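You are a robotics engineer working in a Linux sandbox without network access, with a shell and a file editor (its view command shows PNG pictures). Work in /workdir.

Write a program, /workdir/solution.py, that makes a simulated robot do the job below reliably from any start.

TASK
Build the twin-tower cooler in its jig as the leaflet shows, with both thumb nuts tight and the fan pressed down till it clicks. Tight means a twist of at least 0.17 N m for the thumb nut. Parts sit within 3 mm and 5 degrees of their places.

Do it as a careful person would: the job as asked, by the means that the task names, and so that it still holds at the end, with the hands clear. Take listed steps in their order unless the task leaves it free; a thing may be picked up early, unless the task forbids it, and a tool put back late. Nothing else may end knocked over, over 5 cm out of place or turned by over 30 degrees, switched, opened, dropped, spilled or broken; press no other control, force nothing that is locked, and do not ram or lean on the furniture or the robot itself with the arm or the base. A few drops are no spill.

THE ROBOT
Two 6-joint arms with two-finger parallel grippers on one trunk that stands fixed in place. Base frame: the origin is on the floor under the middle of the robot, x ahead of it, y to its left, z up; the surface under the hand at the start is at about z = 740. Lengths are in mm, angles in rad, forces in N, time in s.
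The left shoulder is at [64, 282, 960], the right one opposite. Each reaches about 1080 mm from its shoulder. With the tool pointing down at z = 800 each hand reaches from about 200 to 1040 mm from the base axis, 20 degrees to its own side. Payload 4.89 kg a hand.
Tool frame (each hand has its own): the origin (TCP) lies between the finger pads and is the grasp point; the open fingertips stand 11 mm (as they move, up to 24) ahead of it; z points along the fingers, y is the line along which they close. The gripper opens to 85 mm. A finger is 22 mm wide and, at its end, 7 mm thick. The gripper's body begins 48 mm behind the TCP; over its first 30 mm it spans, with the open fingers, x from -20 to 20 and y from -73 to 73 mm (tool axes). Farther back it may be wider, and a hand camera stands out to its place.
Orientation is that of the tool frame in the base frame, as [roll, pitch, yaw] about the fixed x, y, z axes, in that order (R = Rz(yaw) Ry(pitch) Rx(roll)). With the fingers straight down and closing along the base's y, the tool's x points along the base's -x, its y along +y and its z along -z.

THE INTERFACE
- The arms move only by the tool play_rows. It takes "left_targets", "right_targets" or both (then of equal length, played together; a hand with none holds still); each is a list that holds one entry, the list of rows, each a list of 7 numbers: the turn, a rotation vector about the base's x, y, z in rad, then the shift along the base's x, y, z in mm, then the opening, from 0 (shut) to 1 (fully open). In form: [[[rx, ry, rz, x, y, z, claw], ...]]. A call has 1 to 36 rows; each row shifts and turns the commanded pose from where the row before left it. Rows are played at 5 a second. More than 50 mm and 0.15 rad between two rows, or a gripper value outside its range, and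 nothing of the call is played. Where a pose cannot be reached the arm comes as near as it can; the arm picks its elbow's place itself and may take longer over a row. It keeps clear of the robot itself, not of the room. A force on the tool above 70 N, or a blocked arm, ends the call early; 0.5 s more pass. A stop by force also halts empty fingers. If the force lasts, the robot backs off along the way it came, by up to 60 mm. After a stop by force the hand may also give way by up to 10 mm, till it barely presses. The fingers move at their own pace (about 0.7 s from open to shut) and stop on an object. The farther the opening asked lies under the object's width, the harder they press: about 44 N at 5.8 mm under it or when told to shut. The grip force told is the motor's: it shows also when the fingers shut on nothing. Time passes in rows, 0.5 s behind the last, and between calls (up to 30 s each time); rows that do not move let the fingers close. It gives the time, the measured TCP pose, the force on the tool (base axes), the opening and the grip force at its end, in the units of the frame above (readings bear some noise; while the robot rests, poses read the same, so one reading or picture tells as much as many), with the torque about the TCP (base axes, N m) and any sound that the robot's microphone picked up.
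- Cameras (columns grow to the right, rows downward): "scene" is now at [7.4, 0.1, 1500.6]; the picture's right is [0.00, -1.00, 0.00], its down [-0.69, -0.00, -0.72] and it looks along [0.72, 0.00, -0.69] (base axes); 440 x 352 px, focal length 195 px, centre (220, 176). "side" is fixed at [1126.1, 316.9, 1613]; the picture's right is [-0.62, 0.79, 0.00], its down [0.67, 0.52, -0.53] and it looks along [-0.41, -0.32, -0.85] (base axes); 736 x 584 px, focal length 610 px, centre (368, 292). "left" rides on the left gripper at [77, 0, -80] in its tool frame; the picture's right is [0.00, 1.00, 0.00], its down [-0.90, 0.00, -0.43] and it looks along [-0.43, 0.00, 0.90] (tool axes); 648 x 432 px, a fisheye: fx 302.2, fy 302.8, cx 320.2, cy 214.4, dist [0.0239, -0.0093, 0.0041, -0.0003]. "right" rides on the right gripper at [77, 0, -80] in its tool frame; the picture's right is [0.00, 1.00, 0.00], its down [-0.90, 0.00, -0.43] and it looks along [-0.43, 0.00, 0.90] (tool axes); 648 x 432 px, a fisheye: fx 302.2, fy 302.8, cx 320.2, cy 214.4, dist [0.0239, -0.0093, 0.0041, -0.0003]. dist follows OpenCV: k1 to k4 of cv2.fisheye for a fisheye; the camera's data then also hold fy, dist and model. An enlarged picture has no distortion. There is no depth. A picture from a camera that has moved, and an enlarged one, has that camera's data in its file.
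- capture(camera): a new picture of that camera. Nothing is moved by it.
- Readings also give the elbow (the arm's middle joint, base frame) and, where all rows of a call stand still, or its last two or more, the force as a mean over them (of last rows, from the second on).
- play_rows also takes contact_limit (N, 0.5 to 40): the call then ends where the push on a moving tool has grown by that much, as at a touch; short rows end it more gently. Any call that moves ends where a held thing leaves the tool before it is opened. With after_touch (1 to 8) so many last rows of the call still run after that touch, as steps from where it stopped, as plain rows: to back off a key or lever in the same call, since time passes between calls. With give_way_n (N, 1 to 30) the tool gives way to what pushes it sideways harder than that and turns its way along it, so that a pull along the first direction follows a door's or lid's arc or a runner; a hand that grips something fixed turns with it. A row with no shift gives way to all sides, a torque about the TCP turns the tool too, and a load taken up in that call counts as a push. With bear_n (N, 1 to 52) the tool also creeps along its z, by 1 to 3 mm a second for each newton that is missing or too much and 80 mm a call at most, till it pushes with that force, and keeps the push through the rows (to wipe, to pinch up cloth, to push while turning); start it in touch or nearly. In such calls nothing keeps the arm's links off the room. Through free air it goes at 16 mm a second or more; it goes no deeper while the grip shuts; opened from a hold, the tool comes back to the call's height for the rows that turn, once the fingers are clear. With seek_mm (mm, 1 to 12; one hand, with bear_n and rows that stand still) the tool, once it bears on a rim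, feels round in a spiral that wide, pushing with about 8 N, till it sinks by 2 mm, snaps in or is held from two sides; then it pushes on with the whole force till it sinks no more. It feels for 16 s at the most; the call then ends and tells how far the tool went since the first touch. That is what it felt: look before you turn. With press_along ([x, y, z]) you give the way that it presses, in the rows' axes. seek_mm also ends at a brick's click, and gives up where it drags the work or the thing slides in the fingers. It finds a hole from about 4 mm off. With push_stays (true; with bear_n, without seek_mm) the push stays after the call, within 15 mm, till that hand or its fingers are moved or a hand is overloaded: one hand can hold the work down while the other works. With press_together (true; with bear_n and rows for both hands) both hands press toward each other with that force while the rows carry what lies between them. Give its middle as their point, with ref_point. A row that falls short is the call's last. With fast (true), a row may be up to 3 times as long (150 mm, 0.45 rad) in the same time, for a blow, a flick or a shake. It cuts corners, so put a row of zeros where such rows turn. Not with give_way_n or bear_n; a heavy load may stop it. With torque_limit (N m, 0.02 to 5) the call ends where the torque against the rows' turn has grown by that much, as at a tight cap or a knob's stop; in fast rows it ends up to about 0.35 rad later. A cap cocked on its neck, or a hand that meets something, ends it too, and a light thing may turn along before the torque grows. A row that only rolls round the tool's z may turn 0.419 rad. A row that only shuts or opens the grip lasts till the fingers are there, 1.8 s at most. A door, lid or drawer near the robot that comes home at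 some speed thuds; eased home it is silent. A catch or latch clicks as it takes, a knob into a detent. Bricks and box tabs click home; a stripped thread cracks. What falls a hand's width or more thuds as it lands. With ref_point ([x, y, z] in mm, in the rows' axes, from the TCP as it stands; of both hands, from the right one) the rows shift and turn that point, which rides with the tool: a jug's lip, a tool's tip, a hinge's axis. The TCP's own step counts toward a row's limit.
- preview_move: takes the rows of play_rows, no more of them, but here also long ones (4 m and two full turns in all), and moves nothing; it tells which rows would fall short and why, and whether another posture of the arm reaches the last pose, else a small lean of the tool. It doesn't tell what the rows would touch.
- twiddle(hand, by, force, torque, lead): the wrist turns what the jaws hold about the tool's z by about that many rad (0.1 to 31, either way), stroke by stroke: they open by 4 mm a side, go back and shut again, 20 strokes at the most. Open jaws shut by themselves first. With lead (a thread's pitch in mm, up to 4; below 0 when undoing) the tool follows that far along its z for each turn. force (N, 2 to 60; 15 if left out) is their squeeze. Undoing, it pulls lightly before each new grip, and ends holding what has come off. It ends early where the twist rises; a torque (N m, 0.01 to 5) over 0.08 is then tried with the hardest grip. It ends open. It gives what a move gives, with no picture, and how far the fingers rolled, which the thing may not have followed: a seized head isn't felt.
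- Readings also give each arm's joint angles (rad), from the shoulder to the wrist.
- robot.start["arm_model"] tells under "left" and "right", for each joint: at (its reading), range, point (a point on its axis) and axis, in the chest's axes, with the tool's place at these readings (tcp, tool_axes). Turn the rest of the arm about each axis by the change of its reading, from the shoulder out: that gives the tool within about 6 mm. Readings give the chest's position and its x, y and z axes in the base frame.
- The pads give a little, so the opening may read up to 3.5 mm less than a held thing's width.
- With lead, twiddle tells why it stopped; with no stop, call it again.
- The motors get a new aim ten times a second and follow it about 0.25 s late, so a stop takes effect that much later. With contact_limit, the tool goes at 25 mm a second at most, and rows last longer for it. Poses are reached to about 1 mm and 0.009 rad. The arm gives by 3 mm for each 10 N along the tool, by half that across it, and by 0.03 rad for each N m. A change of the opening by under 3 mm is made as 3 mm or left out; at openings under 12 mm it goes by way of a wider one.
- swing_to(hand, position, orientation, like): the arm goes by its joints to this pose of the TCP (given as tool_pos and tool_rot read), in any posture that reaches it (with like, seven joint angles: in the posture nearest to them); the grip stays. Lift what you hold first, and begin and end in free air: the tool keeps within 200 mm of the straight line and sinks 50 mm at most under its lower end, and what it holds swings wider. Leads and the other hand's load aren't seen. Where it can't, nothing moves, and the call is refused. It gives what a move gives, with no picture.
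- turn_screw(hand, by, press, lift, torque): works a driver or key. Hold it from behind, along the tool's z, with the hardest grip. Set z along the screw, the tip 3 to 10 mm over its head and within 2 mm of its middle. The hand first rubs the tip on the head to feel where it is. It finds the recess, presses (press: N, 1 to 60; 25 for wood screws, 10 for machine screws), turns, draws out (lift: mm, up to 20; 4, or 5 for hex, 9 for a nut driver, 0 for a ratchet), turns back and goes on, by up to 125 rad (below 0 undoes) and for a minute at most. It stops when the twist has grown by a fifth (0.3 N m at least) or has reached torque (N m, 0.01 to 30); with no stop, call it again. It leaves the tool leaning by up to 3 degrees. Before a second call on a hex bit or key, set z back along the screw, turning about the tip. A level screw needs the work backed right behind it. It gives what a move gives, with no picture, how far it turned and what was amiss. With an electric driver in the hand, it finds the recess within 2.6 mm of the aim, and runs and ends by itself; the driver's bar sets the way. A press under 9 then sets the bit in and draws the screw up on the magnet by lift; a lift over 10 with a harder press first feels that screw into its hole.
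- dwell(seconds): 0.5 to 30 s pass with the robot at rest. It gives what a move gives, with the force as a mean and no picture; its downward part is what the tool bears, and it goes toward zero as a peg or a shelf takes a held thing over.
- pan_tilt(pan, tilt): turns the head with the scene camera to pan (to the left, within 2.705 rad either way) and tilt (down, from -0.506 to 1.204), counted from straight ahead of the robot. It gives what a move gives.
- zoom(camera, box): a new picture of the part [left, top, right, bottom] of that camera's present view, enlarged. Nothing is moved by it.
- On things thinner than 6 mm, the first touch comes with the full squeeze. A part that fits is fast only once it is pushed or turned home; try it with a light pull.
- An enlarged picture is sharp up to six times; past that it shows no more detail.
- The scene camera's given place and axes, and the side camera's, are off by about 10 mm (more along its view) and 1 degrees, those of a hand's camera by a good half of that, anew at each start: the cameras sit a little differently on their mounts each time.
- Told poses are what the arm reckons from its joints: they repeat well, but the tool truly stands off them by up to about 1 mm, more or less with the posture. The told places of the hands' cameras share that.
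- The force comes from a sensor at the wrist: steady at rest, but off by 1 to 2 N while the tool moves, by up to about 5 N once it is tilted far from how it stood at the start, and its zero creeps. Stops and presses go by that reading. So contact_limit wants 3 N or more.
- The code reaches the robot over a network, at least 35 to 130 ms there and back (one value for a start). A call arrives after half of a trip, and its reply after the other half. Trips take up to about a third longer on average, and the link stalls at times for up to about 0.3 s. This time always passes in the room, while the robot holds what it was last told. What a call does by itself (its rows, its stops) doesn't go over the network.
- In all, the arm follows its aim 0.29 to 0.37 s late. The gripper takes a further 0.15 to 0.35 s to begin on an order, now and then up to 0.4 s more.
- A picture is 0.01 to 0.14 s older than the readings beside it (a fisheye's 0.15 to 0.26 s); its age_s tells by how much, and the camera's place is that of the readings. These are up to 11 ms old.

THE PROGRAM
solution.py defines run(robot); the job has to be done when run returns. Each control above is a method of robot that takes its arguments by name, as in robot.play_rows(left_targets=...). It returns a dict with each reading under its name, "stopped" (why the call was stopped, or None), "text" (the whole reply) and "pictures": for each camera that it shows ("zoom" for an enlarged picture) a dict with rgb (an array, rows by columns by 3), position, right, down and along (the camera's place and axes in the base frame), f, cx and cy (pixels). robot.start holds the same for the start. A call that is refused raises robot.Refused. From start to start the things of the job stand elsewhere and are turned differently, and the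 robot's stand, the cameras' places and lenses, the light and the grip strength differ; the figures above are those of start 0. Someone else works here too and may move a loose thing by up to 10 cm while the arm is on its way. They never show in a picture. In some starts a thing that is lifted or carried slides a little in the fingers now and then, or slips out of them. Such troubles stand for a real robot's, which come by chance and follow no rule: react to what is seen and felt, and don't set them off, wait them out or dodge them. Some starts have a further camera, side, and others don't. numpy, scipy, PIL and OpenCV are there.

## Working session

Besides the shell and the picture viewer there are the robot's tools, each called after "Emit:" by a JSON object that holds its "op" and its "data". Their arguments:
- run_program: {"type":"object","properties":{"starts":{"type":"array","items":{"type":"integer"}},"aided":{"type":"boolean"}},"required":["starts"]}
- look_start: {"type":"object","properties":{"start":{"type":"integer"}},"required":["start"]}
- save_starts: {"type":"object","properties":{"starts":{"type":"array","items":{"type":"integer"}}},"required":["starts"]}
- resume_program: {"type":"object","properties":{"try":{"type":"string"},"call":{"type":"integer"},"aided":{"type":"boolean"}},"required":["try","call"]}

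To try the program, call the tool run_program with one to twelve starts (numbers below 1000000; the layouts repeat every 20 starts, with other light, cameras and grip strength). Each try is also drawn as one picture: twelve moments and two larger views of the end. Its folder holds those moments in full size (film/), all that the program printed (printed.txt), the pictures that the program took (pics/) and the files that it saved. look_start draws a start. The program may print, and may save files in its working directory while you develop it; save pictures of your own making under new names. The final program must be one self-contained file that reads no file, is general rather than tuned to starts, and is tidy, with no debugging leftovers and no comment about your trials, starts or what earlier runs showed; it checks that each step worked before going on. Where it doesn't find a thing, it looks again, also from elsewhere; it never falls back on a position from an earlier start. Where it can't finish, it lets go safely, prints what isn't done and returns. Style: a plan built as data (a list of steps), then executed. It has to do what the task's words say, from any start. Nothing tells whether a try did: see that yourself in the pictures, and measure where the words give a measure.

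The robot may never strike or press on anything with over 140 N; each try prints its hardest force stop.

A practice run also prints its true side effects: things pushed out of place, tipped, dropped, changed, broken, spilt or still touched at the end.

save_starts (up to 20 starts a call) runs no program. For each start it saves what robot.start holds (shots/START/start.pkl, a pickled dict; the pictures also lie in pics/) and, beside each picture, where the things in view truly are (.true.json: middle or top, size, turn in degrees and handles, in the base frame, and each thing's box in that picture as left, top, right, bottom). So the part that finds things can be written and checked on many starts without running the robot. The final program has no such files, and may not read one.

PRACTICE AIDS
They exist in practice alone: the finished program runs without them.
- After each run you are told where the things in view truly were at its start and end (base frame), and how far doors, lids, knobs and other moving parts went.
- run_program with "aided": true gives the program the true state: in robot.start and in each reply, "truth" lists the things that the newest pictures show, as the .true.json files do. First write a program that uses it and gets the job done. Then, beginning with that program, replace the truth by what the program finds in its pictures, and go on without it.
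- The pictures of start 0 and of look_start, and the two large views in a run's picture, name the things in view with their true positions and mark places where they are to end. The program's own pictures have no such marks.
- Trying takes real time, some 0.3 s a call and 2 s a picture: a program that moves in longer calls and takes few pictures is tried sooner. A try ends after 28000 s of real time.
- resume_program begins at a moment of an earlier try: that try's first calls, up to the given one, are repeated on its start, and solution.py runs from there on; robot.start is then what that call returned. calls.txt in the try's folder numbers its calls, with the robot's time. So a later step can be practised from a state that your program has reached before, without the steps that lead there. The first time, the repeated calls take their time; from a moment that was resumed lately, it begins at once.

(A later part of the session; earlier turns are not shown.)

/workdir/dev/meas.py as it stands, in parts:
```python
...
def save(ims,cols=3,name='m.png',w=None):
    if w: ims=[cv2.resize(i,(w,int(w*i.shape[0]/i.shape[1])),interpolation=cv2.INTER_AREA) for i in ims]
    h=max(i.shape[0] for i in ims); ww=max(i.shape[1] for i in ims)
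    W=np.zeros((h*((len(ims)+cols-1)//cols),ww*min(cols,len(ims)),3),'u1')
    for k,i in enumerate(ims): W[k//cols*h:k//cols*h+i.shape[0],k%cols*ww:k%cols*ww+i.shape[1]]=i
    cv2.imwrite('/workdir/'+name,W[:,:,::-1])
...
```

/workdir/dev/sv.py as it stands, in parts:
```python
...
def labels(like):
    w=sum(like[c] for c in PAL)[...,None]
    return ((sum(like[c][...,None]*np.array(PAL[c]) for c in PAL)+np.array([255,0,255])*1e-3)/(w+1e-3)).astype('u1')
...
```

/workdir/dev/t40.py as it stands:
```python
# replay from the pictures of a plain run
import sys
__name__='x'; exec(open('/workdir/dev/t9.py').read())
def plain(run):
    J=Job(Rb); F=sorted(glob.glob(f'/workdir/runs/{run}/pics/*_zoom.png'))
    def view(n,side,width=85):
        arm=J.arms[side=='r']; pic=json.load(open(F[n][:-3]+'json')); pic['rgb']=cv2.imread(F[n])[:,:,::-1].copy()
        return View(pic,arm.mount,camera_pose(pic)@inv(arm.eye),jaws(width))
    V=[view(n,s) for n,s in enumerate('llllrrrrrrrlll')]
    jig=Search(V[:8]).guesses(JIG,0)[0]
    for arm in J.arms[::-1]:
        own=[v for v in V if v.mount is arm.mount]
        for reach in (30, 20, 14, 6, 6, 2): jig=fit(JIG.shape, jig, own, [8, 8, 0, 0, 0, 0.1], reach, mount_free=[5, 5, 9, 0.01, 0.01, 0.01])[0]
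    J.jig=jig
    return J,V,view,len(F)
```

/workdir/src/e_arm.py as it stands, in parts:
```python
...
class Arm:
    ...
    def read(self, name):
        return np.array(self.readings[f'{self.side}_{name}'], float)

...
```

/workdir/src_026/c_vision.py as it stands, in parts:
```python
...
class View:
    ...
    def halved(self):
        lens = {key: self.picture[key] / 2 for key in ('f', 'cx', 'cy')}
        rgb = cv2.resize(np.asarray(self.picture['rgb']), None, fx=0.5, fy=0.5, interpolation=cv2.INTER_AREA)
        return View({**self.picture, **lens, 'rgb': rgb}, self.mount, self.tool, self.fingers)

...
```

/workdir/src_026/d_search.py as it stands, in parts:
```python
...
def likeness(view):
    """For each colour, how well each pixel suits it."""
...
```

```bash
cd /workdir && cat src/f_plan.py; cat src/e_arm.py
```

```text
# ---------------------------------------------------------------- choosing grips

class Thing:
    def __init__(self, kind, pose):
        self.kind, self.pose = kind, pose


Grip = collections.namedtuple('Grip', 'arm pose width')
Move = collections.namedtuple('Move', 'grip goal final')


def opened(width):
    return min(85, width + 10)


@functools.lru_cache(None)
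def grips(kind):
    """Tool poses in a thing's frame that pinch it, with their widths, how poor a hold each gives, and the hand's corners.

    The pads come from a side of the thing or aslant, and their leading corner passes the pinched point by the bite.
    """
    found, itself = [], [(kind.shape, np.eye(4))]
    for (point, axis, width), side, slant, (bite, cost) in itertools.product(
            kind.pinches, np.arange(4) * np.pi / 2, np.arange(-4, 5) * np.pi / 12, ((12, 0), (8, 0.2), (5.3, 0.5), (3.3, 0.9))):
        along = turn(*(side + slant) * axis)[:3, :3] @ (X if axis[2] else -Z)
        sine, across = abs(np.sin(slant)), np.cross(axis, along)
        inset = min(11, 0.75 * bite / max(sine, 0.01))
        tip = point + (bite - inset * sine) / np.cos(slant) * along + np.sign(slant) * (11 - inset) * across
        T = frame(tip - fingertip(width) * along, np.column_stack([across, axis, along]))
        for T in (T, T @ turn(z=np.pi)):
            if clearance(jaws(width + 2), T, itself, 1) > 0.3 and clearance(WRIST, T, itself, 3) >= 3:
                hand = np.vstack([jaws(width).points, jaws(opened(width)).points, WRIST.points])
                found.append((T, width, cost + sine + (11 - inset) / 8, apply(T, hand)))
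    return [np.array(column) for column in zip(*found)]


def room(arm, T, width, obstacles, far):
    """Least gap between a posed hand, with its wrist, and the table or the obstacles."""
    far = min(far, apply(T, jaws(width).points)[:, 2].min() - TABLE + 0.5, apply(T, WRIST.points)[:, 2].min() - TABLE - 5)
    far = clearance(WRIST, T, obstacles, clearance(jaws(width), T, obstacles, far))
    links = arm.wrist(T)[1]
    return min([far, *(shape.gap(apply(inv(U), links), 100) - 65 for shape, U in obstacles)])


def grip_room(grip, kind, T, obstacles):
    """Least gap, up to 6 mm, as the hand comes to a thing or leaves it, with it or without."""
    tool, wide, gap = T @ grip.pose, opened(grip.width), 6.0
    for back in (0, 20, 45):
        gap = room(grip.arm, drawn_back(tool, back), wide, obstacles, gap)
        if gap < 1 or clearance(jaws(wide), drawn_back(tool, back), [(kind.shape, T)], 1) < 0.3:
            return 0.0
    for up in (0, 25, 60):
        gap = room(grip.arm, raised(tool, up), grip.width, obstacles, gap) if gap >= 1 else gap
    return gap


def strain(arm, tools, lift):
    """How awkward tool poses are for an arm that must also draw back and rise from them; infinite out of reach."""
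    stretch = np.max([arm.wrist(T)[0] for T in (tools, drawn_back(tools, min(lift, 60)), raised(tools, lift))], 0)
    tilt = np.arccos(np.clip(-tools[..., 2, 2], -1, 1))
    twist = 1 + tools[..., 0, 0]
    cost = (tilt / 0.3) ** 2 + 0.25 * twist + np.maximum(np.minimum(stretch, 900) - 700, 0) / 100
    return np.where((stretch < STRETCH) & (tilt < 1.6), cost, np.inf)


def next_move(arms, part, goals, stops, obstacles, lift, tried):
    """First move of the best way to bring a part to one of the goals, by way of stops on the table if need be."""
    if not goals:
        return None
    poses, widths, costs, hands = grips(part.kind)
    options = [Grip(arm, T, width) for arm in arms for T, width in zip(poses, widths)]
    places = np.array([part.pose, *goals, *stops])
    ends = slice(1, 1 + len(goals))
    lifts = [60] + [lift] * len(goals) + [60] * len(stops)
    cost = np.full((len(places), len(arms), len(poses)), np.inf)
    for row, T, up in zip(cost, places, lifts):
        clear = (hands @ T[2, :3]).min(1) + T[2, 3] > TABLE
        row[:, clear] = [strain(arm, T @ poses[clear], up) + costs[clear] / 2 for arm in arms]
    for tool in tried:
        off = inv(tool) @ part.pose @ poses
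        cost[0] += 3 * ((np.linalg.norm(off[:, :3, 3], axis=1) < 20) & (np.trace(off, axis1=1, axis2=2) > 3.9))
    cost = cost.reshape(len(places), -1)
    mix = np.sqrt(np.arange(2, 18)).reshape(4, 4)
    tags = np.array([np.hstack([(T @ poses * mix).sum((1, 2)) + widths + arm.sign for arm in arms]) for T in places])
    cost[ends] *= 2
    toll = 4 + 0.5 * (((places @ np.r_[part.kind.shape.middle, 1])[:, 2] - TABLE) / 15) ** 2
    toll[ends] = 0
    toll += 0.01 * np.arange(len(places))
    checked = np.zeros(cost.shape, bool)
    for _ in range(1500):
        best, ways = np.where(np.arange(len(places)) == 0, 0, np.inf), [[] for _ in places]
        for _ in range(4 if len(stops) else 1):
            onward = best[:, None] + cost
            onward[ends] = np.inf
            total = onward.min(0) + cost + toll[:, None]
            sources, held, before = onward.argmin(0), total.argmin(1), list(ways)
            for n in np.flatnonzero(total.min(1) < best):
                best[n], ways[n] = total[n, held[n]], before[sources[held[n]]] + [(sources[held[n]], held[n]), (n, held[n])]
        end = 1 + best[ends].argmin()
        if not np.isfinite(best[end]):
            return None
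        if all(checked[key] for key in ways[end]):
            n, g = ways[end][1]
            return Move(options[g], places[n], n == end)
        for n, g in ways[end]:
            if not checked[n, g]:
                gap, same = grip_room(options[g], part.kind, places[n], obstacles), np.abs(tags - tags[n, g]) < 1e-6
                cost[same] += 1.5 * (1 - gap / 6) ** 2 if gap >= 1 else np.inf
                checked |= same


def best_push(arms, part, merits, obstacles, tried):
    """The arm and the first and last pose of its shut fingers for a push that takes a part to a better cell, or None."""
    shape, itself, pushes = part.kind.shape, [(part.kind.shape, part.pose)], []
    points, middle = apply(part.pose, shape.at), apply(part.pose, shape.middle)
    heights, leans = np.arange(points[:, 2].min() + 3, points[:, 2].max() - 3, 5), ((0, 0), (0, -0.5), (0.5, 0), (-0.5, 0))
    for yaw in np.arange(24) * np.pi / 12:
        way = turn(z=yaw)[:3, 0]
        rub = min(clearance(shape, shift(*by * way + 3 * Z) @ part.pose, obstacles, 0) for by in range(8, 81, 8))
        behind = middle + (((points - middle) @ way).min() - 16) * way
        for height, spin, (roll, pitch) in itertools.product(heights, np.arange(4) * np.pi / 2, leans):
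            start = shift(*behind[:2], height) @ turn(z=yaw) @ turn(roll, pitch) @ turn(z=spin) @ DOWN @ shift(z=-fingertip(0))
            end = shift(*90 * way) @ start
            again = any(distance(start, T) < 20 for T in tried)
            cost = -merits[cell_of(middle + 80 * way)] - 10 * rub + (height - TABLE) / 2 + 30 * again
            pushes += [(cost + strain(arm, np.array([start, end]), 60).max(), arm, start, end) for arm in arms]
    for cost, arm, start, end in sorted(pushes, key=first):
        way = [raised(start, 40), raised(start, 20), start, *between(start, end, 10)]
        if (np.isfinite(cost) and clearance(jaws(0), start, itself, 3) >= 3 and clearance(jaws(0), way[5], itself, 1) < 0
                and all(room(arm, T, 0, obstacles, 2) >= 2 for T in way)):
            return arm, start, end


# ---------------------------------------------------------------- the arms

HANDS = ('left', 'right')
STRETCH = 812.0


class Setback(Exception):
    """A step did not go as it should."""


def stance(T):
    """A tool pose as six numbers: its turn away from pointing down, and its place."""
    return np.r_[turn_between(DOWN, T), T[:3, 3]]


def between(A, B, step=40.0):
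    """Poses from A to B, one row apart, that never wind the wrist through a half turn."""
    a, b = stance(A), stance(B)
    count = int(max(1, np.ceil(distance(A, B) / step), np.ceil(np.linalg.norm((b - a)[:3]) / 0.14)))
    return [shift(*s[3:]) @ turn(*s[:3]) @ DOWN for s in np.linspace(a, b, count + 1)[1:]]


class Arm:
    """One arm with its gripper and camera; `readings` is shared by both arms."""

    def __init__(self, robot, readings, side):
        self.robot, self.readings, self.side = robot, readings, side
        self.sign = 1 if side == 'left' else -1
        self.shoulder = np.add(robot.start['chest position'], robot.start['arm_model'][side]['point'][0])
        self.home = shift(400, self.sign * 520, 1100) @ DOWN
        self.lens, self.mount = robot.start['pictures'][side], np.eye(4)
        self.opening, self.offset = 85.0, np.zeros(3)
        self.eye = inv(self.pose) @ camera_pose(self.lens)

    def read(self, name):
        return np.array(self.readings[f'{self.side}_{name}'], float)

    @property
    def pose(self):
        return frame(self.read('tool_pos') - self.offset, Rotation.from_euler('xyz', self.read('tool_rot')).as_matrix())

    @property
    def width(self):
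        return float(self.read('gripper_width'))

    def align(self, views):
        """Find the level offset of the tool's readings from the camera's, from pictures at several turns of the hand."""
        lhs = np.vstack([np.c_[view.tool[:3, :3], -np.eye(3, 2)] for view in views])
        self.offset[:2] += np.linalg.lstsq(lhs, np.hstack([(view.told - view.tool)[:3, 3] for view in views]), rcond=None)[0][3:]

    def wrist(self, T):
        """For tool poses: how far the elbow is stretched (mm; infinite out of range), and points along the wrist."""
        along = T[..., :3, 2]
        centre = T[..., :3, 3] - 242 * along
        dx, dy, _ = np.moveaxis(centre - self.shoulder, -1, 0)
        pan = np.arctan2(dy, dx) + self.sign * np.arcsin(134 / np.maximum(np.hypot(dx, dy), 134))
        side = np.stack([-np.sin(pan), np.cos(pan), 0 * pan], -1)
        outward = unit(np.cross(along, side))
        bend = centre - 100 * outward
        forearm = bend + self.sign * 134 * side
        stretch = np.linalg.norm(forearm - self.shoulder, axis=-1)
        fine = (stretch > 230) & (np.abs((along * side).sum(-1)) < 0.9) & ((T[..., :3, 0] * outward).sum(-1) < 0.94)
        fine &= (np.einsum('...ij,ij', T[..., :3, :3], DOWN[:3, :3]) > -0.4) & (bend[..., 2] > TABLE + 90)
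        idle = np.linspace(self.shoulder[:2], self.home[:2, 3], 4) * (1, -1)
        fine &= np.linalg.norm(centre[..., None, :2] - idle, axis=-1).min(-1) > 290
        return np.where(fine, stretch, np.inf), np.stack([centre, bend, (bend + forearm) / 2, forearm], -2)

    def reaches(self, *poses):
        return self.wrist(np.array(poses))[0].max() < STRETCH

    def within_reach(self, T):
        """The pose, drawn toward the shoulder as far as is needed."""
        inward = unit((self.shoulder - T[:3, 3]) * (1, 1, 0))
        return next((U for U in (shift(*by * inward) @ T for by in range(0, 200, 10)) if self.reaches(U)), T)

    def call(self, control, **arguments):
        reply = getattr(self.robot, control)(**arguments)
        self.readings.update(reply)
        return reply

    def row(self, spin=(0, 0, 0), way=(0, 0, 0)):
        return [*map(float, spin), *map(float, way), float(np.clip(self.opening / 85, 0, 1))]

    def rows(self, goals, step=40.0):
        poses = [self.pose]
        for goal in goals:
            poses += between(poses[-1], goal, step)
        return [self.row(turn_between(A, B), (B - A)[:3, 3]) for A, B in zip(poses, poses[1:])]

    def play(self, rows, **options):
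        """Play rows; gives why they were stopped, or None."""
        for n in range(0, len(rows), 36):
            stopped = self.call('play_rows', **{f'{self.side}_targets': [rows[n:n + 36]]}, **options)['stopped']
            if stopped and 'left the tool' in stopped:
                raise Setback(f'a part slipped out of the {self.side} hand')
            if stopped:
                return stopped

    def go(self, *goals, step=40.0):
        """Move through free air."""
        stopped = self.play(self.rows(goals, step) + [self.row()] * 2)
        if not stopped and distance(self.pose, goals[-1]) > 2.5:
            stopped = self.play(self.rows(goals[-1:], 10) + [self.row()] * 2, contact_limit=8)
        if stopped or np.linalg.norm(self.read('contact_force')) > 15:
            raise Setback(f'the {self.side} hand met something on its way ({stopped})')
        if distance(self.pose, goals[-1]) > 8:
            raise Setback(f'the {self.side} arm does not reach its goal')

    def feel(self, *goals, step=5.0, limit=8.0):
        """Move gently, and stop at a touch."""
        return self.play(self.rows(goals, step), contact_limit=limit)

    def slide(self, level, near=1.0):
        """Move gently up or down to a level; after a touch go on from where the arm has given way, while that gains ground."""
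        for _ in range(8):
            before = self.pose[2, 3]
            stopped = self.feel(raised(self.pose, level - before), step=3)
            if not stopped or abs(self.pose[2, 3] - level) < near or abs(self.pose[2, 3] - before) < 0.7:
                break

    def bear(self, force):
        """Push along the fingers with a force for two seconds; gives what was heard."""
        return str(self.call('play_rows', **{f'{self.side}_targets': [[self.row()] * 10]}, bear_n=force).get('heard'))

    def grip(self, opening):
        self.opening = opening
        self.play([self.row()])
        self.play([self.row()] * 2)

    def viewpoints(self, point, away, yaw):
        """Tool poses within reach from which the camera sees a point, the most upright first."""
        across = np.cross(unit((point - self.shoulder) * (1, 1, 0)), Z)
        for lean in np.arange(0, 0.9, 0.1):
            R = turn(*lean * across) @ turn(z=yaw) @ DOWN
            T = shift(*point) @ R @ shift(*-(self.eye[:3, 3] + away * unit(np.array([-0.15, 0, 1]))))
            if self.reaches(T):
                yield T

    def zoom(self, box):
        picture = self.call('zoom', camera=self.side, box=[int(v) for v in box])['pictures']['zoom']
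        return View(picture, self.mount, self.pose, jaws(round(self.width)))

    def look(self, points):
        """An enlarged picture of the place where these points are."""
        uv = project(self.lens, self.pose @ self.eye @ self.mount, points)
        size = np.array(self.lens['rgb'].shape[1::-1])
        half = np.minimum(np.maximum(np.ptp(uv, axis=0).max() / 2 + 20, 90), size / 2)
        middle = np.clip((uv.min(0) + uv.max(0)) / 2, half, size - half)
        return self.zoom([*(middle - half), *(middle + half)])
```

```bash
cd /workdir && cat src/g_job.py
```

```text
# ---------------------------------------------------------------- the job

@dataclasses.dataclass(eq=False)
class Step:
    """An action on a part whose place in the jig is `seat`. It comes in from `entry` above, and may stay `proud`."""
    action: object
    kind: Kind
    seat: np.ndarray
    entry: float = 0
    proud: float = 0


@dataclasses.dataclass
class Load:
    """A part in the fingers, and its pose in the tool frame."""
    part: Thing
    grip: Grip
    held: np.ndarray


STROKE = 0.415
HOVER = 18
SURE, LIKELY, POSSIBLE = 0.5, 0.4, 0.33
JIG_SLACK = np.array([1, 1, 0.3, 0.001, 0.001, 0.003])


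def assembled(steps):
    """The shape of the jig with the parts of these steps in their seats."""
    return joined([(JIG.shape, np.eye(4)), *((step.kind.shape, step.seat) for step in steps)])


class Job:
    """What is known of the bench, and the actions that the plan is made of."""

    def __init__(self, robot):
        readings = dict(robot.start)
        self.arms = [Arm(robot, readings, side) for side in HANDS]
        self.arm, self.load = self.arms[0], None
        self.jig, self.assembly, self.built = None, JIG.shape, []
        self.fixtures, self.parts, self.bare = [], [], None
        self.handled, self.tried, self.clicked = None, [], False

    # -------- knowing where things are

    def obstacles(self, *but):
        things = [(t.kind.shape, t.pose) for t in self.fixtures + self.parts if t not in but]
        return things if self.jig is None else [(self.assembly, self.jig), *things]

    def sweep(self, stands):
        """Pictures of the table from above, half by each hand."""
        views = []
        for arm in self.arms:
            self.use(arm)
            for x, y, z, pitch in stands:
                self.travel(shift(x, arm.sign * y, z) @ turn(y=pitch) @ DOWN, 85)
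                views.append(arm.zoom([170, 0, 470, 300]))
        return views

    def circle(self, middle, points):
        """Close pictures of some points from three sides."""
        for away, yaw in ((300, 1.3), (240, 0), (300, -1.3)):
            tools = self.arm.viewpoints(middle, away, yaw)
            tool = next((T for T in tools if room(self.arm, T, 85, self.obstacles(), 25) >= 25), None)
            if tool is not None:
                self.travel(tool)
                yield self.arm.look(points)

    def calibrate(self, views):
        """Find the jig and, from views all round it, how each camera sits on its hand."""
        guesses = Search(views).guesses(JIG, 0)
        if not guesses:
            raise Setback('the jig is not to be seen')
        jig = guesses[0]
        for arm in self.arms[::-1]:
            self.use(arm)
            close = list(self.circle(jig[:3, 3] + (0, 0, 20), apply(jig, 1.1 * JIG.shape.points)))
            views += close
            own = [view for view in views if view.mount is arm.mount]
            arm.align(own)
            for reach in (30, 20, 14, 6, 6, 2):
                jig = fit(JIG.shape, jig, own, [8, 8, 0, 0, 0, 0.1], reach, mount_free=[5, 5, 9, 0.01, 0.01, 0.01])[0]
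            if not close or min(evidence(JIG.shape, jig, view, ()) for view in close) < 0:
                raise Setback('the jig is not seen clearly')
        self.jig = jig

    def take_stock(self, views, before):
        """Find the fixtures and the loose parts where they were before, or at first in their usual rest, and else anyhow.

        Gives the places that deserve a closer look, and whether all parts are seen for sure.
        """
        steps = [step for step in PLAN if step.action is Job.mount and step not in self.built]
        missing = collections.Counter([LEAFLET, HOLDER, REST, *(step.kind for step in steps)])
        search, found, doubts, sure = Search(views, [(self.assembly, self.jig)]), [], [], 0

        def slots(kind):
            return [t.pose @ shift(0, y, 8) for t in found for y in (-44, -22, 22, 44) if (t.kind, kind) == (HOLDER, PIPE)]

        def as_expected(kind):
            hints = [t.pose for t in before if t.kind is kind] if before else slots(kind)
            return search.at_hints(kind, hints) if before or hints else search.at_rest(kind)

        def anyhow(kind):
            seats = [self.jig @ raised(s.seat, up) for s in steps if s.kind is kind for up in np.arange(0, s.entry, 12)]
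            return search.anyhow(kind, seats + slots(kind)) if kind.pinches else search.at_rest(kind)

        for way, for_parts, for_fixtures in ((as_expected, SURE, LIKELY), (anyhow, LIKELY, POSSIBLE)):
            for kind in (kind for kind in (LEAFLET, HOLDER, PIPE, FAN, REST, COVER, PACK, CLAMP, BASE, NUT) if missing[kind]):
                enough = for_parts if kind.pinches else for_fixtures
                for score, T in search.best(kind, way(kind), missing[kind], enough):
                    if kind.pinches and way is anyhow and score > POSSIBLE:
                        doubts.append(apply(T, kind.shape.middle))
                    if score > enough:
                        found.append(Thing(kind, T))
                        missing[kind] -= 1
                        sure += bool(kind.pinches) and score > SURE
        self.fixtures, self.parts = [t for t in found if not t.kind.pinches], [t for t in found if t.kind.pinches]
        self.bare = search.bare() * search.mat
        return doubts, sure == len(steps)

    def survey(self):
        """Look the table over; look closer at what lies unexpectedly, and again from elsewhere while a part is in doubt."""
        views = self.sweep([(520, 400, 1100, 0), (830, 400, 1100, -0.2), (830, 130, 1100, -0.2), (520, 130, 1100, 0)])
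        if self.jig is None:
            self.calibrate(views)
        before, seen, swept = [t for t in self.fixtures + self.parts if t is not self.handled], [], False
        for _ in range(5):
            doubts, sure = self.take_stock(views, before)
            doubts = [place for place in doubts if all(np.linalg.norm(place - other) > 50 for other in seen)]
            if not sure and not swept:
                views += self.sweep([(640, 520, 1060, 0), (700, 270, 1040, 0), (680, 0, 1040, 0), (440, 200, 1040, 0)])
                doubts, swept = [*doubts, self.jig[:3, 3] + (0, 0, 60)], True
            if not doubts:
                break
            for place in doubts:
                self.use(self.arms[int(place[1] < 0)])
                views += self.circle(place, place + corners((-85, 85), (-85, 85), (-20, 50)))
            seen += doubts

    def merits(self, part, obstacles):
        """For each cell of the table, how good a place it is for a part, and how much room the part has to spare there."""
        spare = spare_room(np.pad(self.bare[1:-1, 1:-1], 1), obstacles) - part.kind.shape.radius
        return np.minimum(spare, 50) - 0.12 * np.linalg.norm(MAT - (self.jig[:2, 3] - (120, 0)), axis=2), spare

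    def stops(self, part, rests, obstacles):
        """Poses on free parts of the mat in which a part can be set down."""
        (merit, spare), poses = self.merits(part, obstacles), []
        merit[(spare < 8) | (MAT[..., 0] > 900)] = -np.inf
        for _ in range(6):
            cell = np.unravel_index(merit.argmax(), merit.shape)
            if np.isfinite(merit[cell]):
                poses += [shift(*MAT[cell], TABLE) @ turn(z=yaw) @ shift(*-apply(rest, part.kind.shape.middle)[:2]) @ rest
                          for rest in rests for yaw in np.arange(12) * np.pi / 6]
            merit[np.linalg.norm(MAT - MAT[cell], axis=2) < 120] = -np.inf
        return poses

    # -------- moving about

    def use(self, arm):
        """Go on with this arm; the other waits aside."""
        for other in self.arms:
            if other is not arm and distance(other.pose, other.home) > 20:
                self.arm = other
                self.travel(other.home)
        self.arm = arm

    def travel(self, goal, opening=None):
        """Rise as far as is needed to pass over everything, set the fingers there, go across, and come down to the goal."""
        arm, start, load = self.arm, self.arm.pose, self.load
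        obstacles = self.obstacles(load and load.part)
        carried = [(load.part.kind.shape, shift(z=slid) @ load.held) for slid in (0, 12)] if load else []
        widths = np.linspace(arm.width, arm.width if opening is None else opening, 3).round()

        def free(T, width):
            moving = [(jaws(width), np.eye(4)), (WRIST, np.eye(4)), *carried]
            return room(arm, T, width, obstacles, 15) >= 15 and all(
                apply(T @ U, shape.points)[:, 2].min() > TABLE + 55 and clearance(shape, T @ U, obstacles, 15) >= 15
                for shape, U in moving)

        for level in np.arange(min(start[2, 3], goal[2, 3]), 1160, 15):
            ends = [raised(T, max(0, level - T[2, 3])) for T in (start, goal)]
            way = [arm.within_reach(T) for T in [ends[0], *between(*ends, 35)]]
            if all(free(way[0], width) for width in widths[:-1]) and all(free(T, widths[-1]) for T in way):
                if opening not in (None, arm.opening):
                    if arm.play(arm.rows(way[:1])):
                        raise Setback(f'the {arm.side} hand is caught')
                    arm.grip(opening)
                return arm.go(*way, goal)
        raise Setback('there is no free way')

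    # -------- handling parts

    def pick(self, part, grip):
        """Look at a part closely and lift it; False if it lies otherwise than was thought, so that the grip does not suit."""
        arm, shape, others = grip.arm, part.kind.shape, self.obstacles(part)
        self.handled = part
        self.tried.append(part.pose @ grip.pose)
        self.use(arm)
        self.travel(drawn_back(part.pose @ grip.pose, 60), opened(grip.width))
        view = arm.look(apply(part.pose, shape.middle + 1.2 * (shape.points - shape.middle)))
        lean = 0 if part.kind.lies_level(part.pose) else 0.02
        T, quality = locate(shape, part.pose, view, [2, 2, 0.3, lean, lean, 0.03], [10, 10, 0, 0, 0, 0.15], others)
        if quality < 0.52:
            raise Setback(f'the {part.kind.name} is not where it was')
        twins = [T @ twin for twin in part.kind.twins]
        part.pose = max([T, *twins], key=lambda U: evidence(shape, U, view, others) + 3 * (U is T))
        tool = T @ grip.pose
        if part.pose is not T:
            return False
        if not arm.feel(drawn_back(tool, 45)):
            arm.feel(tool)
        if distance(arm.pose, tool) > 3:
            raise Setback(f'the fingers met something on their way to the {part.kind.name}')
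        arm.grip(max(0, grip.width - 8))
        if not -4.5 < arm.width - grip.width < 2.5:
            raise Setback(f'the fingers missed the {part.kind.name}')
        off = inv(arm.pose) @ tool
        self.load = Load(part, grip, shift(off[0, 3], 0, off[2, 3]) @ turn(y=off[0, 2]) @ inv(grip.pose))
        lift = next((up for up in range(15, 120, 10) if clearance(shape, raised(T, up), others, 5) >= 5), 120)
        if arm.feel(raised(arm.pose, lift), limit=15):
            raise Setback(f'the {part.kind.name} did not come free')
        return True

    def line_up(self, goal, entry, on_jig):
        """Bring the load over its goal, going by pictures that show both; gives the tool's pose at the goal, or None."""
        arm, load, kind = self.arm, self.load, self.load.part.kind
        jig, seat = self.jig, inv(self.jig) @ goal
        self.travel(raised(goal @ inv(load.held), entry + HOVER))
        for _ in range(3):
            tool = arm.pose
            view = arm.look(np.vstack([apply(tool @ load.held, kind.shape.points), apply(goal, 1.3 * kind.shape.points)]))
            T, quality = locate(kind.shape, tool @ load.held, view, [0.4, 0.3, 0.2, 0.003, 0.003, 0.005], [12, 0, 18, 0, 0.3, 0],
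                                [(self.assembly, jig)], tool)
            if quality < 0.4:
                return None
            if on_jig:
                jig = fit(self.assembly, jig, [view], JIG_SLACK, 3, [(kind.shape, T)])[0]
            load.held, goal = inv(tool) @ T, jig @ seat
            over, grip = raised(goal @ inv(load.held), entry + HOVER), load.grip._replace(pose=inv(load.held))
            if distance(over, tool) < 3 and angle_between(over, tool) < 0.04:
                return goal @ grip.pose
            if not arm.reaches(over) or not grip_room(grip, kind, goal, self.obstacles(load.part)):
                return None
            arm.go(raised(over, 4), over)

    def let_go(self):
        self.arm.grip(opened(self.load.grip.width))
        self.load = None
        self.arm.go(drawn_back(self.arm.pose, 45), step=15)

    def set_down(self, goal):
        tool = self.line_up(goal, 12, False)
        self.arm.feel(raised(goal @ self.load.grip.pose if tool is None else tool, -3), step=3, limit=4)
        self.load.part.pose = goal
        self.let_go()

    def insert(self, step, goal):
        """Lower the load into its seat; where it meets something early, lift it and try a little to the side."""
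        arm = self.arm
        for aside in ((0, 0), (0, 0), (1.2, 0), (-1.2, 0), (0, 1.2), (0, -1.2)):
            tool = self.line_up(goal, step.entry, True)
            if tool is None:
                raise Setback(f'the {step.kind.name} does not sit right in the fingers')
            arm.go(shift(*aside, step.entry + 12) @ tool)
            arm.slide(tool[2, 3] - 2, step.proud + 3)
            self.check_hold()
            if arm.pose[2, 3] - tool[2, 3] < step.proud + 3.2:
                self.load.part.pose = goal
                return self.let_go()
            arm.slide(tool[2, 3] + step.entry + HOVER)
        raise Setback(f'the {step.kind.name} does not go in')

    def check_hold(self):
        if self.arm.width < self.load.grip.width - 5:
            raise Setback(f'the {self.load.part.kind.name} slipped out of the fingers')

    def choose(self, step, spares):
        """The part to handle next and its move toward the seat; no move for a part that must first go to a free place."""
        def plan(part, *ignored):
            seats = [self.jig @ step.seat @ A for A in part.kind.alike]
            stops = self.stops(part, part.kind.rests, self.obstacles(part))
            return next_move(self.arms, part, seats, stops, self.obstacles(*ignored), step.entry + 25, self.tried)

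        for part in spares:
            move = plan(part, part)
            if move:
                return part, move
        part = spares[0]
        move = plan(part, *self.parts)
        for other in self.parts if move else ():
            gaps = (grip_room(move.grip, part.kind, T, [(other.kind.shape, other.pose)]) for T in (part.pose, move.goal))
            if other is not part and min(gaps) < 1:
                return other, None
        return part, move

    def set_aside(self, part):
        """Bring a part to a free place: into a steady pose, or else as it lies, or else by pushing it."""
        steady = [rest for rest in part.kind.rests if rest[2, 2] < 0.5 or part.kind is not FAN]
        for rests in (steady, [part.kind.levelled(frame(rot=part.pose[:3, :3]))]):
            move = next_move(self.arms, part, self.stops(part, rests, self.obstacles()), [], self.obstacles(part), 60, self.tried)
            if move:
                if self.pick(part, move.grip):
                    self.set_down(move.goal)
                    if rests is not steady:
                        self.survey()
                return
        self.shove(part)
        self.survey()

    def shove(self, part):
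        """Push a part with the shut fingers toward more room."""
        self.handled, others = part, self.obstacles(part)
        push = best_push(self.arms, part, self.merits(part, others)[0], others, self.tried)
        if push is None:
            raise Setback(f'the {part.kind.name} can be neither gripped nor pushed')
        arm, start, end = push
        self.tried.append(start)
        self.use(arm)
        self.travel(raised(start, 50), 0)
        if not arm.feel(start):
            arm.feel(end, limit=12)
        arm.feel(shift(*unit((start - end)[:3, 3]) * 6) @ arm.pose, raised(arm.pose, 50), limit=15)

    def seated(self, step, T, proud):
        """Whether a part in this pose sits in the seat of a step."""
        off = min((inv(self.jig @ step.seat) @ T @ A for A in step.kind.alike), key=lambda U: angle_between(U, np.eye(4)))
        return (np.hypot(*off[:2, 3]) < 2.5 + 2.5 * (proud > 0 and step.kind is FAN) and -2.5 < off[2, 3] < proud + 2.5
                and angle_between(off, np.eye(4)) < 0.07 + np.pi / 24 * (step.kind is NUT))

    def inspect(self, step, T):
        """The pose that a part near its seat is seen in, from where the hand is or else from above; None if it is not seen."""
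        shape, rest = step.kind.shape, assembled(s for s in self.built if s.seat is not step.seat)
        points = apply(T, shape.middle + 1.5 * (shape.points - shape.middle))
        for view in itertools.chain([self.arm.look(points)], self.circle(apply(T, shape.middle), points)):
            jig = fit(rest, self.jig, [view], JIG_SLACK, 3, [(shape, T)])[0]
            slack, span = [0.7, 0.7, 0.4, 0.005, 0.005, 0.02], [5, 5, 12, 0, 0, 0]
            U, quality = locate(shape, jig @ inv(self.jig) @ T, view, slack, span, [(rest, jig)])
            if quality > 0.35 and apply(U - jig @ step.seat, shape.middle)[2] > -2.5:
                return self.jig @ inv(jig) @ U

    def recover(self):
        """Put back what is held, take the hand clear, and look the table over afresh."""
        arm = self.arm
        if self.load and arm.width > self.load.grip.width - 5:
            origin = self.load.part.pose @ inv(self.load.held)
            if distance(arm.pose, origin) > 20:
                self.travel(raised(origin, 50))
            arm.feel(raised(origin, -2), step=3, limit=5)
            self.let_go()
        self.load = None
        arm.grip(opened(arm.width) if arm.read('grasp_force') > 5 else arm.opening)
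        if arm.pose[2, 3] < TABLE + 220:
            arm.feel(drawn_back(arm.pose, 40), limit=20)

    # -------- the actions

    def mount(self, step):
        """Bring a part of the step's kind into its seat."""
        for _ in range(10):
            strays = [p for p in self.parts if clearance(p.kind.shape, p.pose, [(JIG_ROOM, self.jig)], 1) < 0]
            spares = [p for p in strays if p.kind is step.kind] or [p for p in self.parts if p.kind is step.kind]
            spares.sort(key=lambda p: distance(p.pose, self.jig @ step.seat))
            if not spares:
                raise Setback(f'no {step.kind.name} is to be seen')
            if self.seated(step, spares[0].pose, step.proud):
                self.parts.remove(spares[0])
                self.built.append(step)
                self.assembly = assembled(self.built)
                return
            strays = [p for p in strays if p is not spares[0]]
            part, move = (strays[0], None) if strays else self.choose(step, spares)
            if move is None:
                self.set_aside(part)
                continue
            if not self.pick(part, move.grip):
                continue
            if not move.final:
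                self.set_down(move.goal)
                continue
            self.insert(step, move.goal)
            T = self.inspect(step, raised(move.goal, max(0, step.proud - 1.5)))
            if T is None or not self.seated(step, T, step.proud):
                raise Setback(f'the {step.kind.name} is not seen in its seat')
            part.pose = T
        raise Setback(f'the {step.kind.name} does not get to its seat')

    def over(self, point, width, yaws):
        """Take the better arm above a point of the assembly; gives the tool's pose with the fingertips there."""
        tools = np.array([self.jig @ shift(*point) @ turn(z=yaw) @ DOWN @ shift(z=-fingertip(width)) for yaw in yaws])
        costs = np.array([strain(arm, tools, 45) + 0.3 * (arm is not self.arm) for arm in self.arms])
        arm, tool = np.unravel_index(costs.argmin(), costs.shape)
        if not np.isfinite(costs.min()):
            raise Setback('the jig is out of reach')
        self.use(self.arms[arm])
        self.travel(raised(tools[tool], 45), width)
        view = self.arm.look(apply(self.jig, self.assembly.points))
        return fit(self.assembly, self.jig, [view], JIG_SLACK, 3)[0] @ inv(self.jig) @ tools[tool]

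    def straddle(self, step):
        """Lower the open fingers round a nut, turned back for a stroke that passes clear of the pipes."""
        tool = self.over(apply(step.seat, (0, 0, 13)), 34, (STROKE, STROKE + np.pi))
        self.arm.go(raised(tool, 25))
        self.arm.feel(tool, step=3)
        if distance(self.arm.pose, tool) > 2.5:
            raise Setback('the fingers do not get round the thumb nut')
        return tool

    def run_down(self, step):
        """Turn a nut down its stud until it bears."""
        self.straddle(step)
        arm, rows = self.arm, []
        for opening, way in ((16, -1), (34, 1)) * 4:
            arm.opening = opening
            rows += [arm.row(), *[arm.row((0, 0, way * STROKE))] * 2, arm.row()]
        bears = any(arm.play(rows, torque_limit=0.1) for _ in range(16))
        arm.grip(34)
        arm.go(raised(arm.pose, 45), step=15)
        T = self.inspect(step, self.jig @ step.seat)
        if not bears or T is None or not self.seated(step, T, 0):
            raise Setback('the thumb nut has not run down')

    def tighten(self, step):
        """Twist a nut that bears until it holds the torque."""
        tool, arm = self.straddle(step), self.arm
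        for _ in range(6):
            tight = 'torque asked' in str(arm.call('twiddle', hand=arm.side, by=0.8, lead=1.0, torque=0.26)['stopped'])
            arm.grip(34)
            if tight:
                return arm.go(raised(arm.pose, 45), step=15)
            arm.go(tool)
        raise Setback('the thumb nut does not get tight')

    def press(self, step):
        """Push the fan down by its tab until it clicks."""
        tool, arm = self.over(apply(step.seat, (0, 0, 105.6)), 0, (0, np.pi)), self.arm
        arm.go(raised(tool, 14))
        arm.feel(raised(tool, -2), step=2, limit=5)
        self.clicked |= any('snap' in arm.bear(force) for force in (15, 30, 42, 52))
        arm.go(raised(tool, 45), step=15)
        T = self.inspect(step, self.jig @ step.seat)
        if not self.clicked or T is None or not self.seated(step, T, 0):
            raise Setback('the fan has not clicked home')


NUT_SEATS = [shift(0, y, 30) for y in (33, -33)]
FAN_SEAT = shift(z=30)
PLAN = [
    Step(Job.mount, BASE, shift(z=10), entry=16),
    *(Step(Job.mount, PIPE, shift(0, y, 15.5), entry=47) for y in (-11, 11)),
    Step(Job.mount, CLAMP, shift(z=20), entry=28),
    *(step for seat in NUT_SEATS for step in (Step(Job.mount, NUT, seat, entry=18, proud=7.5), Step(Job.run_down, NUT, seat))),
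    *(Step(Job.tighten, NUT, seat) for seat in NUT_SEATS),
    *(Step(Job.mount, PACK, shift(x, 0, z), entry=131 - z) for z in (54, 84) for x in (46, -46)),
    *(Step(Job.mount, COVER, shift(x, 0, 114), entry=17) for x in (46, -46)),
    Step(Job.mount, FAN, FAN_SEAT, entry=82, proud=3.5),
    Step(Job.press, FAN, FAN_SEAT),
]


def run(robot):
    job, done, setbacks, informed = Job(robot), 0, 0, False
    while done < len(PLAN) and setbacks < 6:
        try:
            if not informed:
                job.recover()
                job.survey()
                informed = True
            PLAN[done].action(job, PLAN[done])
            done, setbacks = done + 1, 0
        except (Setback, robot.Refused) as setback:
            print(f'Setback: {setback}')
            setbacks, informed = setbacks + 1, False
    try:
        job.recover()
        job.use(None)
    except (Setback, robot.Refused) as setback:
        print(f'The hands could not be parked: {setback}')
    left = dict.fromkeys(f'{step.action.__name__.replace("_", " ")} {step.kind.name}' for step in PLAN[done:])
    print('Not done: ' + ', '.join(left) if left else 'The cooler is built.')
```

```bash
cd /workdir && cat dev/t9.py; cat dev/bench.py; cat dev/cases.txt | head -60; ls runs | tr '\n' ' '; nproc
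```

```text
# replay of a stock pickle: t9.py FILE [view numbers]
exec(open('/workdir/dev/sv.py').read())
exec(''.join(open(f'/workdir/src/{n}.py').read() for n in ('e_arm','f_plan','g_job')))
class Rb: start=pickle.load(open('/workdir/shots/0/start.pkl','rb'))
def desc(T): s=stance(T); return f'{s[3:].round().astype(int)} tilt{np.degrees(np.arccos(-T[2,2])):.0f} yaw{np.degrees(s[2]):.0f}'
KINDS={k.name:k for k in (JIG,BASE,PIPE,CLAMP,NUT,PACK,COVER,FAN,HOLDER,REST,LEAFLET)}
def load(f):
    D=pickle.load(open(f,'rb'))
    for d in D['views']:
        if d['pic']['rgb'].ndim<3: d['pic']['rgb']=cv2.imdecode(d['pic']['rgb'],1)
    V=[View(d['pic'],d['mount'],d['pose'],jaws(d.get('width',85))) for d in D['views']]
    J=Job(Rb); J.jig=D['jig']; J.built=[PLAN[i] for i in D['built']]
    J.assembly=joined([(JIG.shape,np.eye(4)),*((s.kind.shape,s.seat) for s in J.built)])
    J.parts=[Thing(KINDS[n],T) for n,T in D.get('before',[])]
    return J,V
def stock(J): return ' '.join(f'{t.kind.name[-5:]}{apply(t.pose,t.kind.shape.middle).round().astype(int)}t{np.degrees(np.arccos(t.pose[2,2].clip(-1,1))):.0f}'.replace('  ',' ').replace('[ ','[') for t in J.fixtures+J.parts)
def draw(J,v):
    im=None
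    for t in J.fixtures+J.parts: im=overlay(t.kind.shape,t.pose,v,im=im)
    return im
if __name__=='__main__':
    J,V=load(sys.argv[1]); t=time.time(); miss=J.take_stock(V,list(J.parts)); print(stock(J),miss,round(time.time()-t))
    if sys.argv[2:]: save([draw(J,V[int(i)]) for i in sys.argv[2:]],2,w=800)
# bench.py PART/OF [filter] : finding lost parts; prints best score near the true place and best elsewhere
import sys
__name__='x'; exec(open('/workdir/dev/t9.py').read())
CASES=[l.split() for l in open('/workdir/dev/cases.txt') if l.strip() and not l.startswith('#')]
part,of=map(int,sys.argv[1].split('/'))
CASES=[c for c in CASES if not sys.argv[2:] or any(a in ' '.join(c) for a in sys.argv[2].split(','))][part::of]
if sys.argv[3:]: exec(sys.argv[3])
_best=Search.best
class Done(Exception): pass
for run,n,name,*mid in CASES:
    kind=[k for m,k in KINDS.items() if name in m and k.pinches][0]; mid=np.array(mid,float)
    J,V=load(f'runs/{run.replace("/","_start")}/stock{n}.pkl')
    J.parts=[p for p in J.parts if not (p.kind is kind and (np.linalg.norm(apply(p.pose,kind.shape.middle)-mid)<25 or p.pose[0,3]>1050))]
    def best(self,k,cands,count,least):
        if k is kind and least==LIKELY:
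            R=sorted(((q*np.sqrt(self.colour_share(k.shape,T)),q,T) for q,T in cands),key=first,reverse=True); t=time.time()-T0[0]
            d=lambda T:np.linalg.norm(apply(T,k.shape.middle)-mid)
            f=lambda r:f'{r[0]:.2f}(q{r[1]:.2f} t{np.degrees(np.arccos(r[2][2,2].clip(-1,1))):.0f} d{d(r[2]):.0f})' if r else '-'
            good=next((r for r in R if d(r[2])<5),None); bad=next((r for r in R if d(r[2])>=5),None)
            print('ok  ' if good and good[0]>LIKELY and good is R[0] else 'FAIL',run,n,name,len(V),'v',f(good),f(bad),f'{t:.0f}s',flush=True); raise Done
        yield from _best(self,k,cands,count,least); T0[0]=time.time()
    Search.best=best; T0=[0]
    try: J.take_stock(V,list(J.parts)); print('as expected',run,n)
    except Done: pass
021/306 003 base 777 -16 774
021/306 004 base 777 -16 774
021/306 006 base 777 -16 774
021/306 008 base 777 -16 774
020/209 046 pack 736 11 798
020/209 047 pack 736 11 798
020/209 058 pack 736 11 798
020/209 059 pack 736 11 798
019/200 005 base 779 70 758
019/200 006 base 779 70 758
020/211 015 pipe 668 43 819
020/211 016 pipe 668 43 819
019/208 006 pipe 740 3 822
020/206 009 pipe 762 4 815
020/215 010 pipe 741 92 818
020/215 016 pipe 682 140 770
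020/214 016 pipe 673 120 758
019/205 009 pipe 749 189 770
019/205 011 pipe 749 189 770
018/140 009 pipe 844 305 811
019/207 011 pipe 654 363 810
019/218 016 pipe 625 450 765
019/216 011 pipe 896 240 809
019/212 006 base 401 147 751
019/204 040 base 752 5 751
019/204 037 block 706 -101 748
022/312 067 fan 631 1 824
022/312 068 fan 631 1 824
022/311 066 fan 679 50 824
022/315 052 pack 715 105 830
022/315 053 pack 715 105 830
022/315 062 pack 715 104 830
022/315 071 pack 715 103 830
022/316 022 nut 693 -27 752
022/316 023 nut 693 -27 752
022/316 029 nut 693 -27 752
002_start0 003_start6 004_start0 005_start0 006_start19 007_start19 009_start19 010_start19 011_start19 012_start19 013_start19 014_start100 014_start101 014_start102 014_start103 014_start104 014_start105 014_start106 014_start107 014_start108 014_start109 015_start120 015_start121 015_start122 015_start123 015_start124 015_start125 015_start126 015_start127 015_start128 015_start129 016_start121 016_start127 017_start121 017_start122 017_start125 017_start127 018_start130 018_start131 018_start132 018_start133 018_start134 018_start135 018_start136 018_start137 018_start138 018_start139 018_start140 018_start144 019_start200 019_start201 019_start203 019_start204 019_start205 019_start207 019_start208 019_start212 019_start213 019_start216 019_start218 019_start219 020_start202 020_start206 020_start209 020_start210 020_start211 020_start214 020_start215 020_start217 020_start223 020_start239 021_start300 021_start301 021_start302 021_start303 021_start304 021_start305 021_start306 021_start307 021_start308 021_start309 022_start311 022_start312 022_start313 022_start314 022_start315 022_start316 022_start320 022_start326 023_start400 023_start401 023_start402 023_start403 023_start404 023_start405 023_start406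 023_start407 023_start408 023_start409 024_start410 024_start411 024_start412 024_start413 024_start414 024_start415 024_start416 024_start417 024_start418 024_start419 025_start417 025_start420 025_start421 025_start422 025_start423 025_start424 025_start425 025_start426 025_start427 025_start428 026_start420 026_start429 026_start430 026_start431 026_start432 026_start433 026_start434 026_start435 026_start436 026_start437 2
```

```bash
cd /workdir && cat dev/sv.py | head -60; cat > dev/t47.py <<'E'
exec(open('/workdir/dev/t40.py').read())
J,V,view,N=plain(sys.argv[1])
ims=[np.ascontiguousarray(v.picture['rgb']) for v in V[:8]]+[labels(likeness(v.halved())) for v in V[:8]]
for v in V:
    v=v.halved(); light,red,blue=np.moveaxis(v.features,2,0)
    mat=(red<-0.12)&(blue<0.06)&(light>4.5)
    print(v.size,mat.mean().round(3),np.median(v.features[mat],0).round(2) if mat.any() else None)
save([cv2.resize(i,(300,300)) for i in ims],4,w=330)
E
python dev/t47.py 026_start433
```

```text
import glob, json, os, pickle, sys, time
exec(''.join(open(f'/workdir/src/{n}.py').read() for n in ('a_geom','b_models','c_vision')))
if os.path.exists('/workdir/src/d_search.py'): exec(open('/workdir/src/d_search.py').read())
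np.set_printoptions(precision=2,suppress=True,linewidth=170)
_m=open('/workdir/dev/meas.py').read(); exec(_m[_m.index('def overlay'):_m.index('def edge_scan')])
NAMES={'grooved base':BASE,'clamp block':CLAMP,'u-shaped heat pipe':PIPE,'fin pack':PACK,'tower cover':COVER,'thumb nut':NUT,'tower fan':FAN,'fan rest':REST,'pipe holder':HOLDER}
def truth(s):
    th={}
    for f in glob.glob(f'/workdir/shots/{s%20}/pics/*.true.json'):
        for x in json.load(open(f))['things']: th[(x['name'],tuple(x['centre']))]=x
    return list(th.values())
def survey(s):
    m={h:np.eye(4) for h in HANDS}
    D=pickle.load(open(sorted(glob.glob(f'/workdir/runs/*_start{s}/survey.pkl'))[-1],'rb'))
    V=[View(d['pic'],m[d['side']],d['pose'],jaws(85)) for d in D]
    return V

def survey(s,cal=False):
    m={h:np.eye(4) for h in HANDS}
    D=pickle.load(open(sorted(glob.glob(f'/workdir/runs/*_start{s}/survey.pkl'))[-1],'rb'))
    V=[View(d['pic'],m[d['side']],d['pose'],jaws(85)) for d in D]
    for v,d in zip(V,D): v.side=d['side']; v.cal=d.get('cal',False)
    return V
PAL={'green':(0,120,0),'pale':(230,230,230),'blue':(0,0,255),'copper':(200,110,60),'brass':(230,220,0),'red':(255,0,0),'orange':(255,150,0),'black':(0,0,0)}
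def labels(like):
    w=sum(like[c] for c in PAL)[...,None]
    return ((sum(like[c][...,None]*np.array(PAL[c]) for c in PAL)+np.array([255,0,255])*1e-3)/(w+1e-3)).astype('u1')
def calibrated(s,verbose=False):
    V=survey(s); S=Search(V[:8]); jig0=S.guesses(JIG,0,1)[0]; J=[]
    for side in HANDS:
        jig=jig0; C=[v for v in V if v.side==side]
        for reach in (14,6,6,2):
            jig,q=fit(JIG.shape,jig,C,[8,8,0,0,0,.1],reach,mount_free=[5,5,9,.01,.01,.01])
        J.append(jig)
        if verbose: print(s,side,jig[:3,3],round(np.degrees(heading(jig)),2),round(q,2),C[0].mount[:3,3],np.degrees(Rotation.from_matrix(C[0].mount[:3,:3]).as_rotvec()))
    return V,J[0]
def heading(T): return np.arctan2(T[1, 0], T[0, 0])
def wrap(angle): return (angle + np.pi) % (2 * np.pi) - np.pi
[324 324] 0.49 [ 5.26 -0.23 -0.13]
[324 324] 0.513 [ 5.2  -0.23 -0.13]
[324 324] 0.34 [ 5.08 -0.25 -0.14]
[324 324] 0.499 [ 5.21 -0.24 -0.13]
[324 324] 0.015 [ 4.69 -0.13 -0.26]
[324 324] 0.037 [ 4.68 -0.14 -0.27]
[324 324] 0.007 [ 4.59 -0.14 -0.27]
[324 324] 0.011 [ 4.65 -0.13 -0.26]
[324 324] 0.01 [ 4.54 -0.14 -0.29]
[324 324] 0.022 [ 4.63 -0.14 -0.28]
[324 324] 0.008 [ 4.53 -0.13 -0.28]
[324 324] 0.564 [ 5.24 -0.22 -0.13]
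[324 324] 0.5 [ 5.23 -0.23 -0.13]
[324 324] 0.551 [ 5.13 -0.24 -0.14]
```

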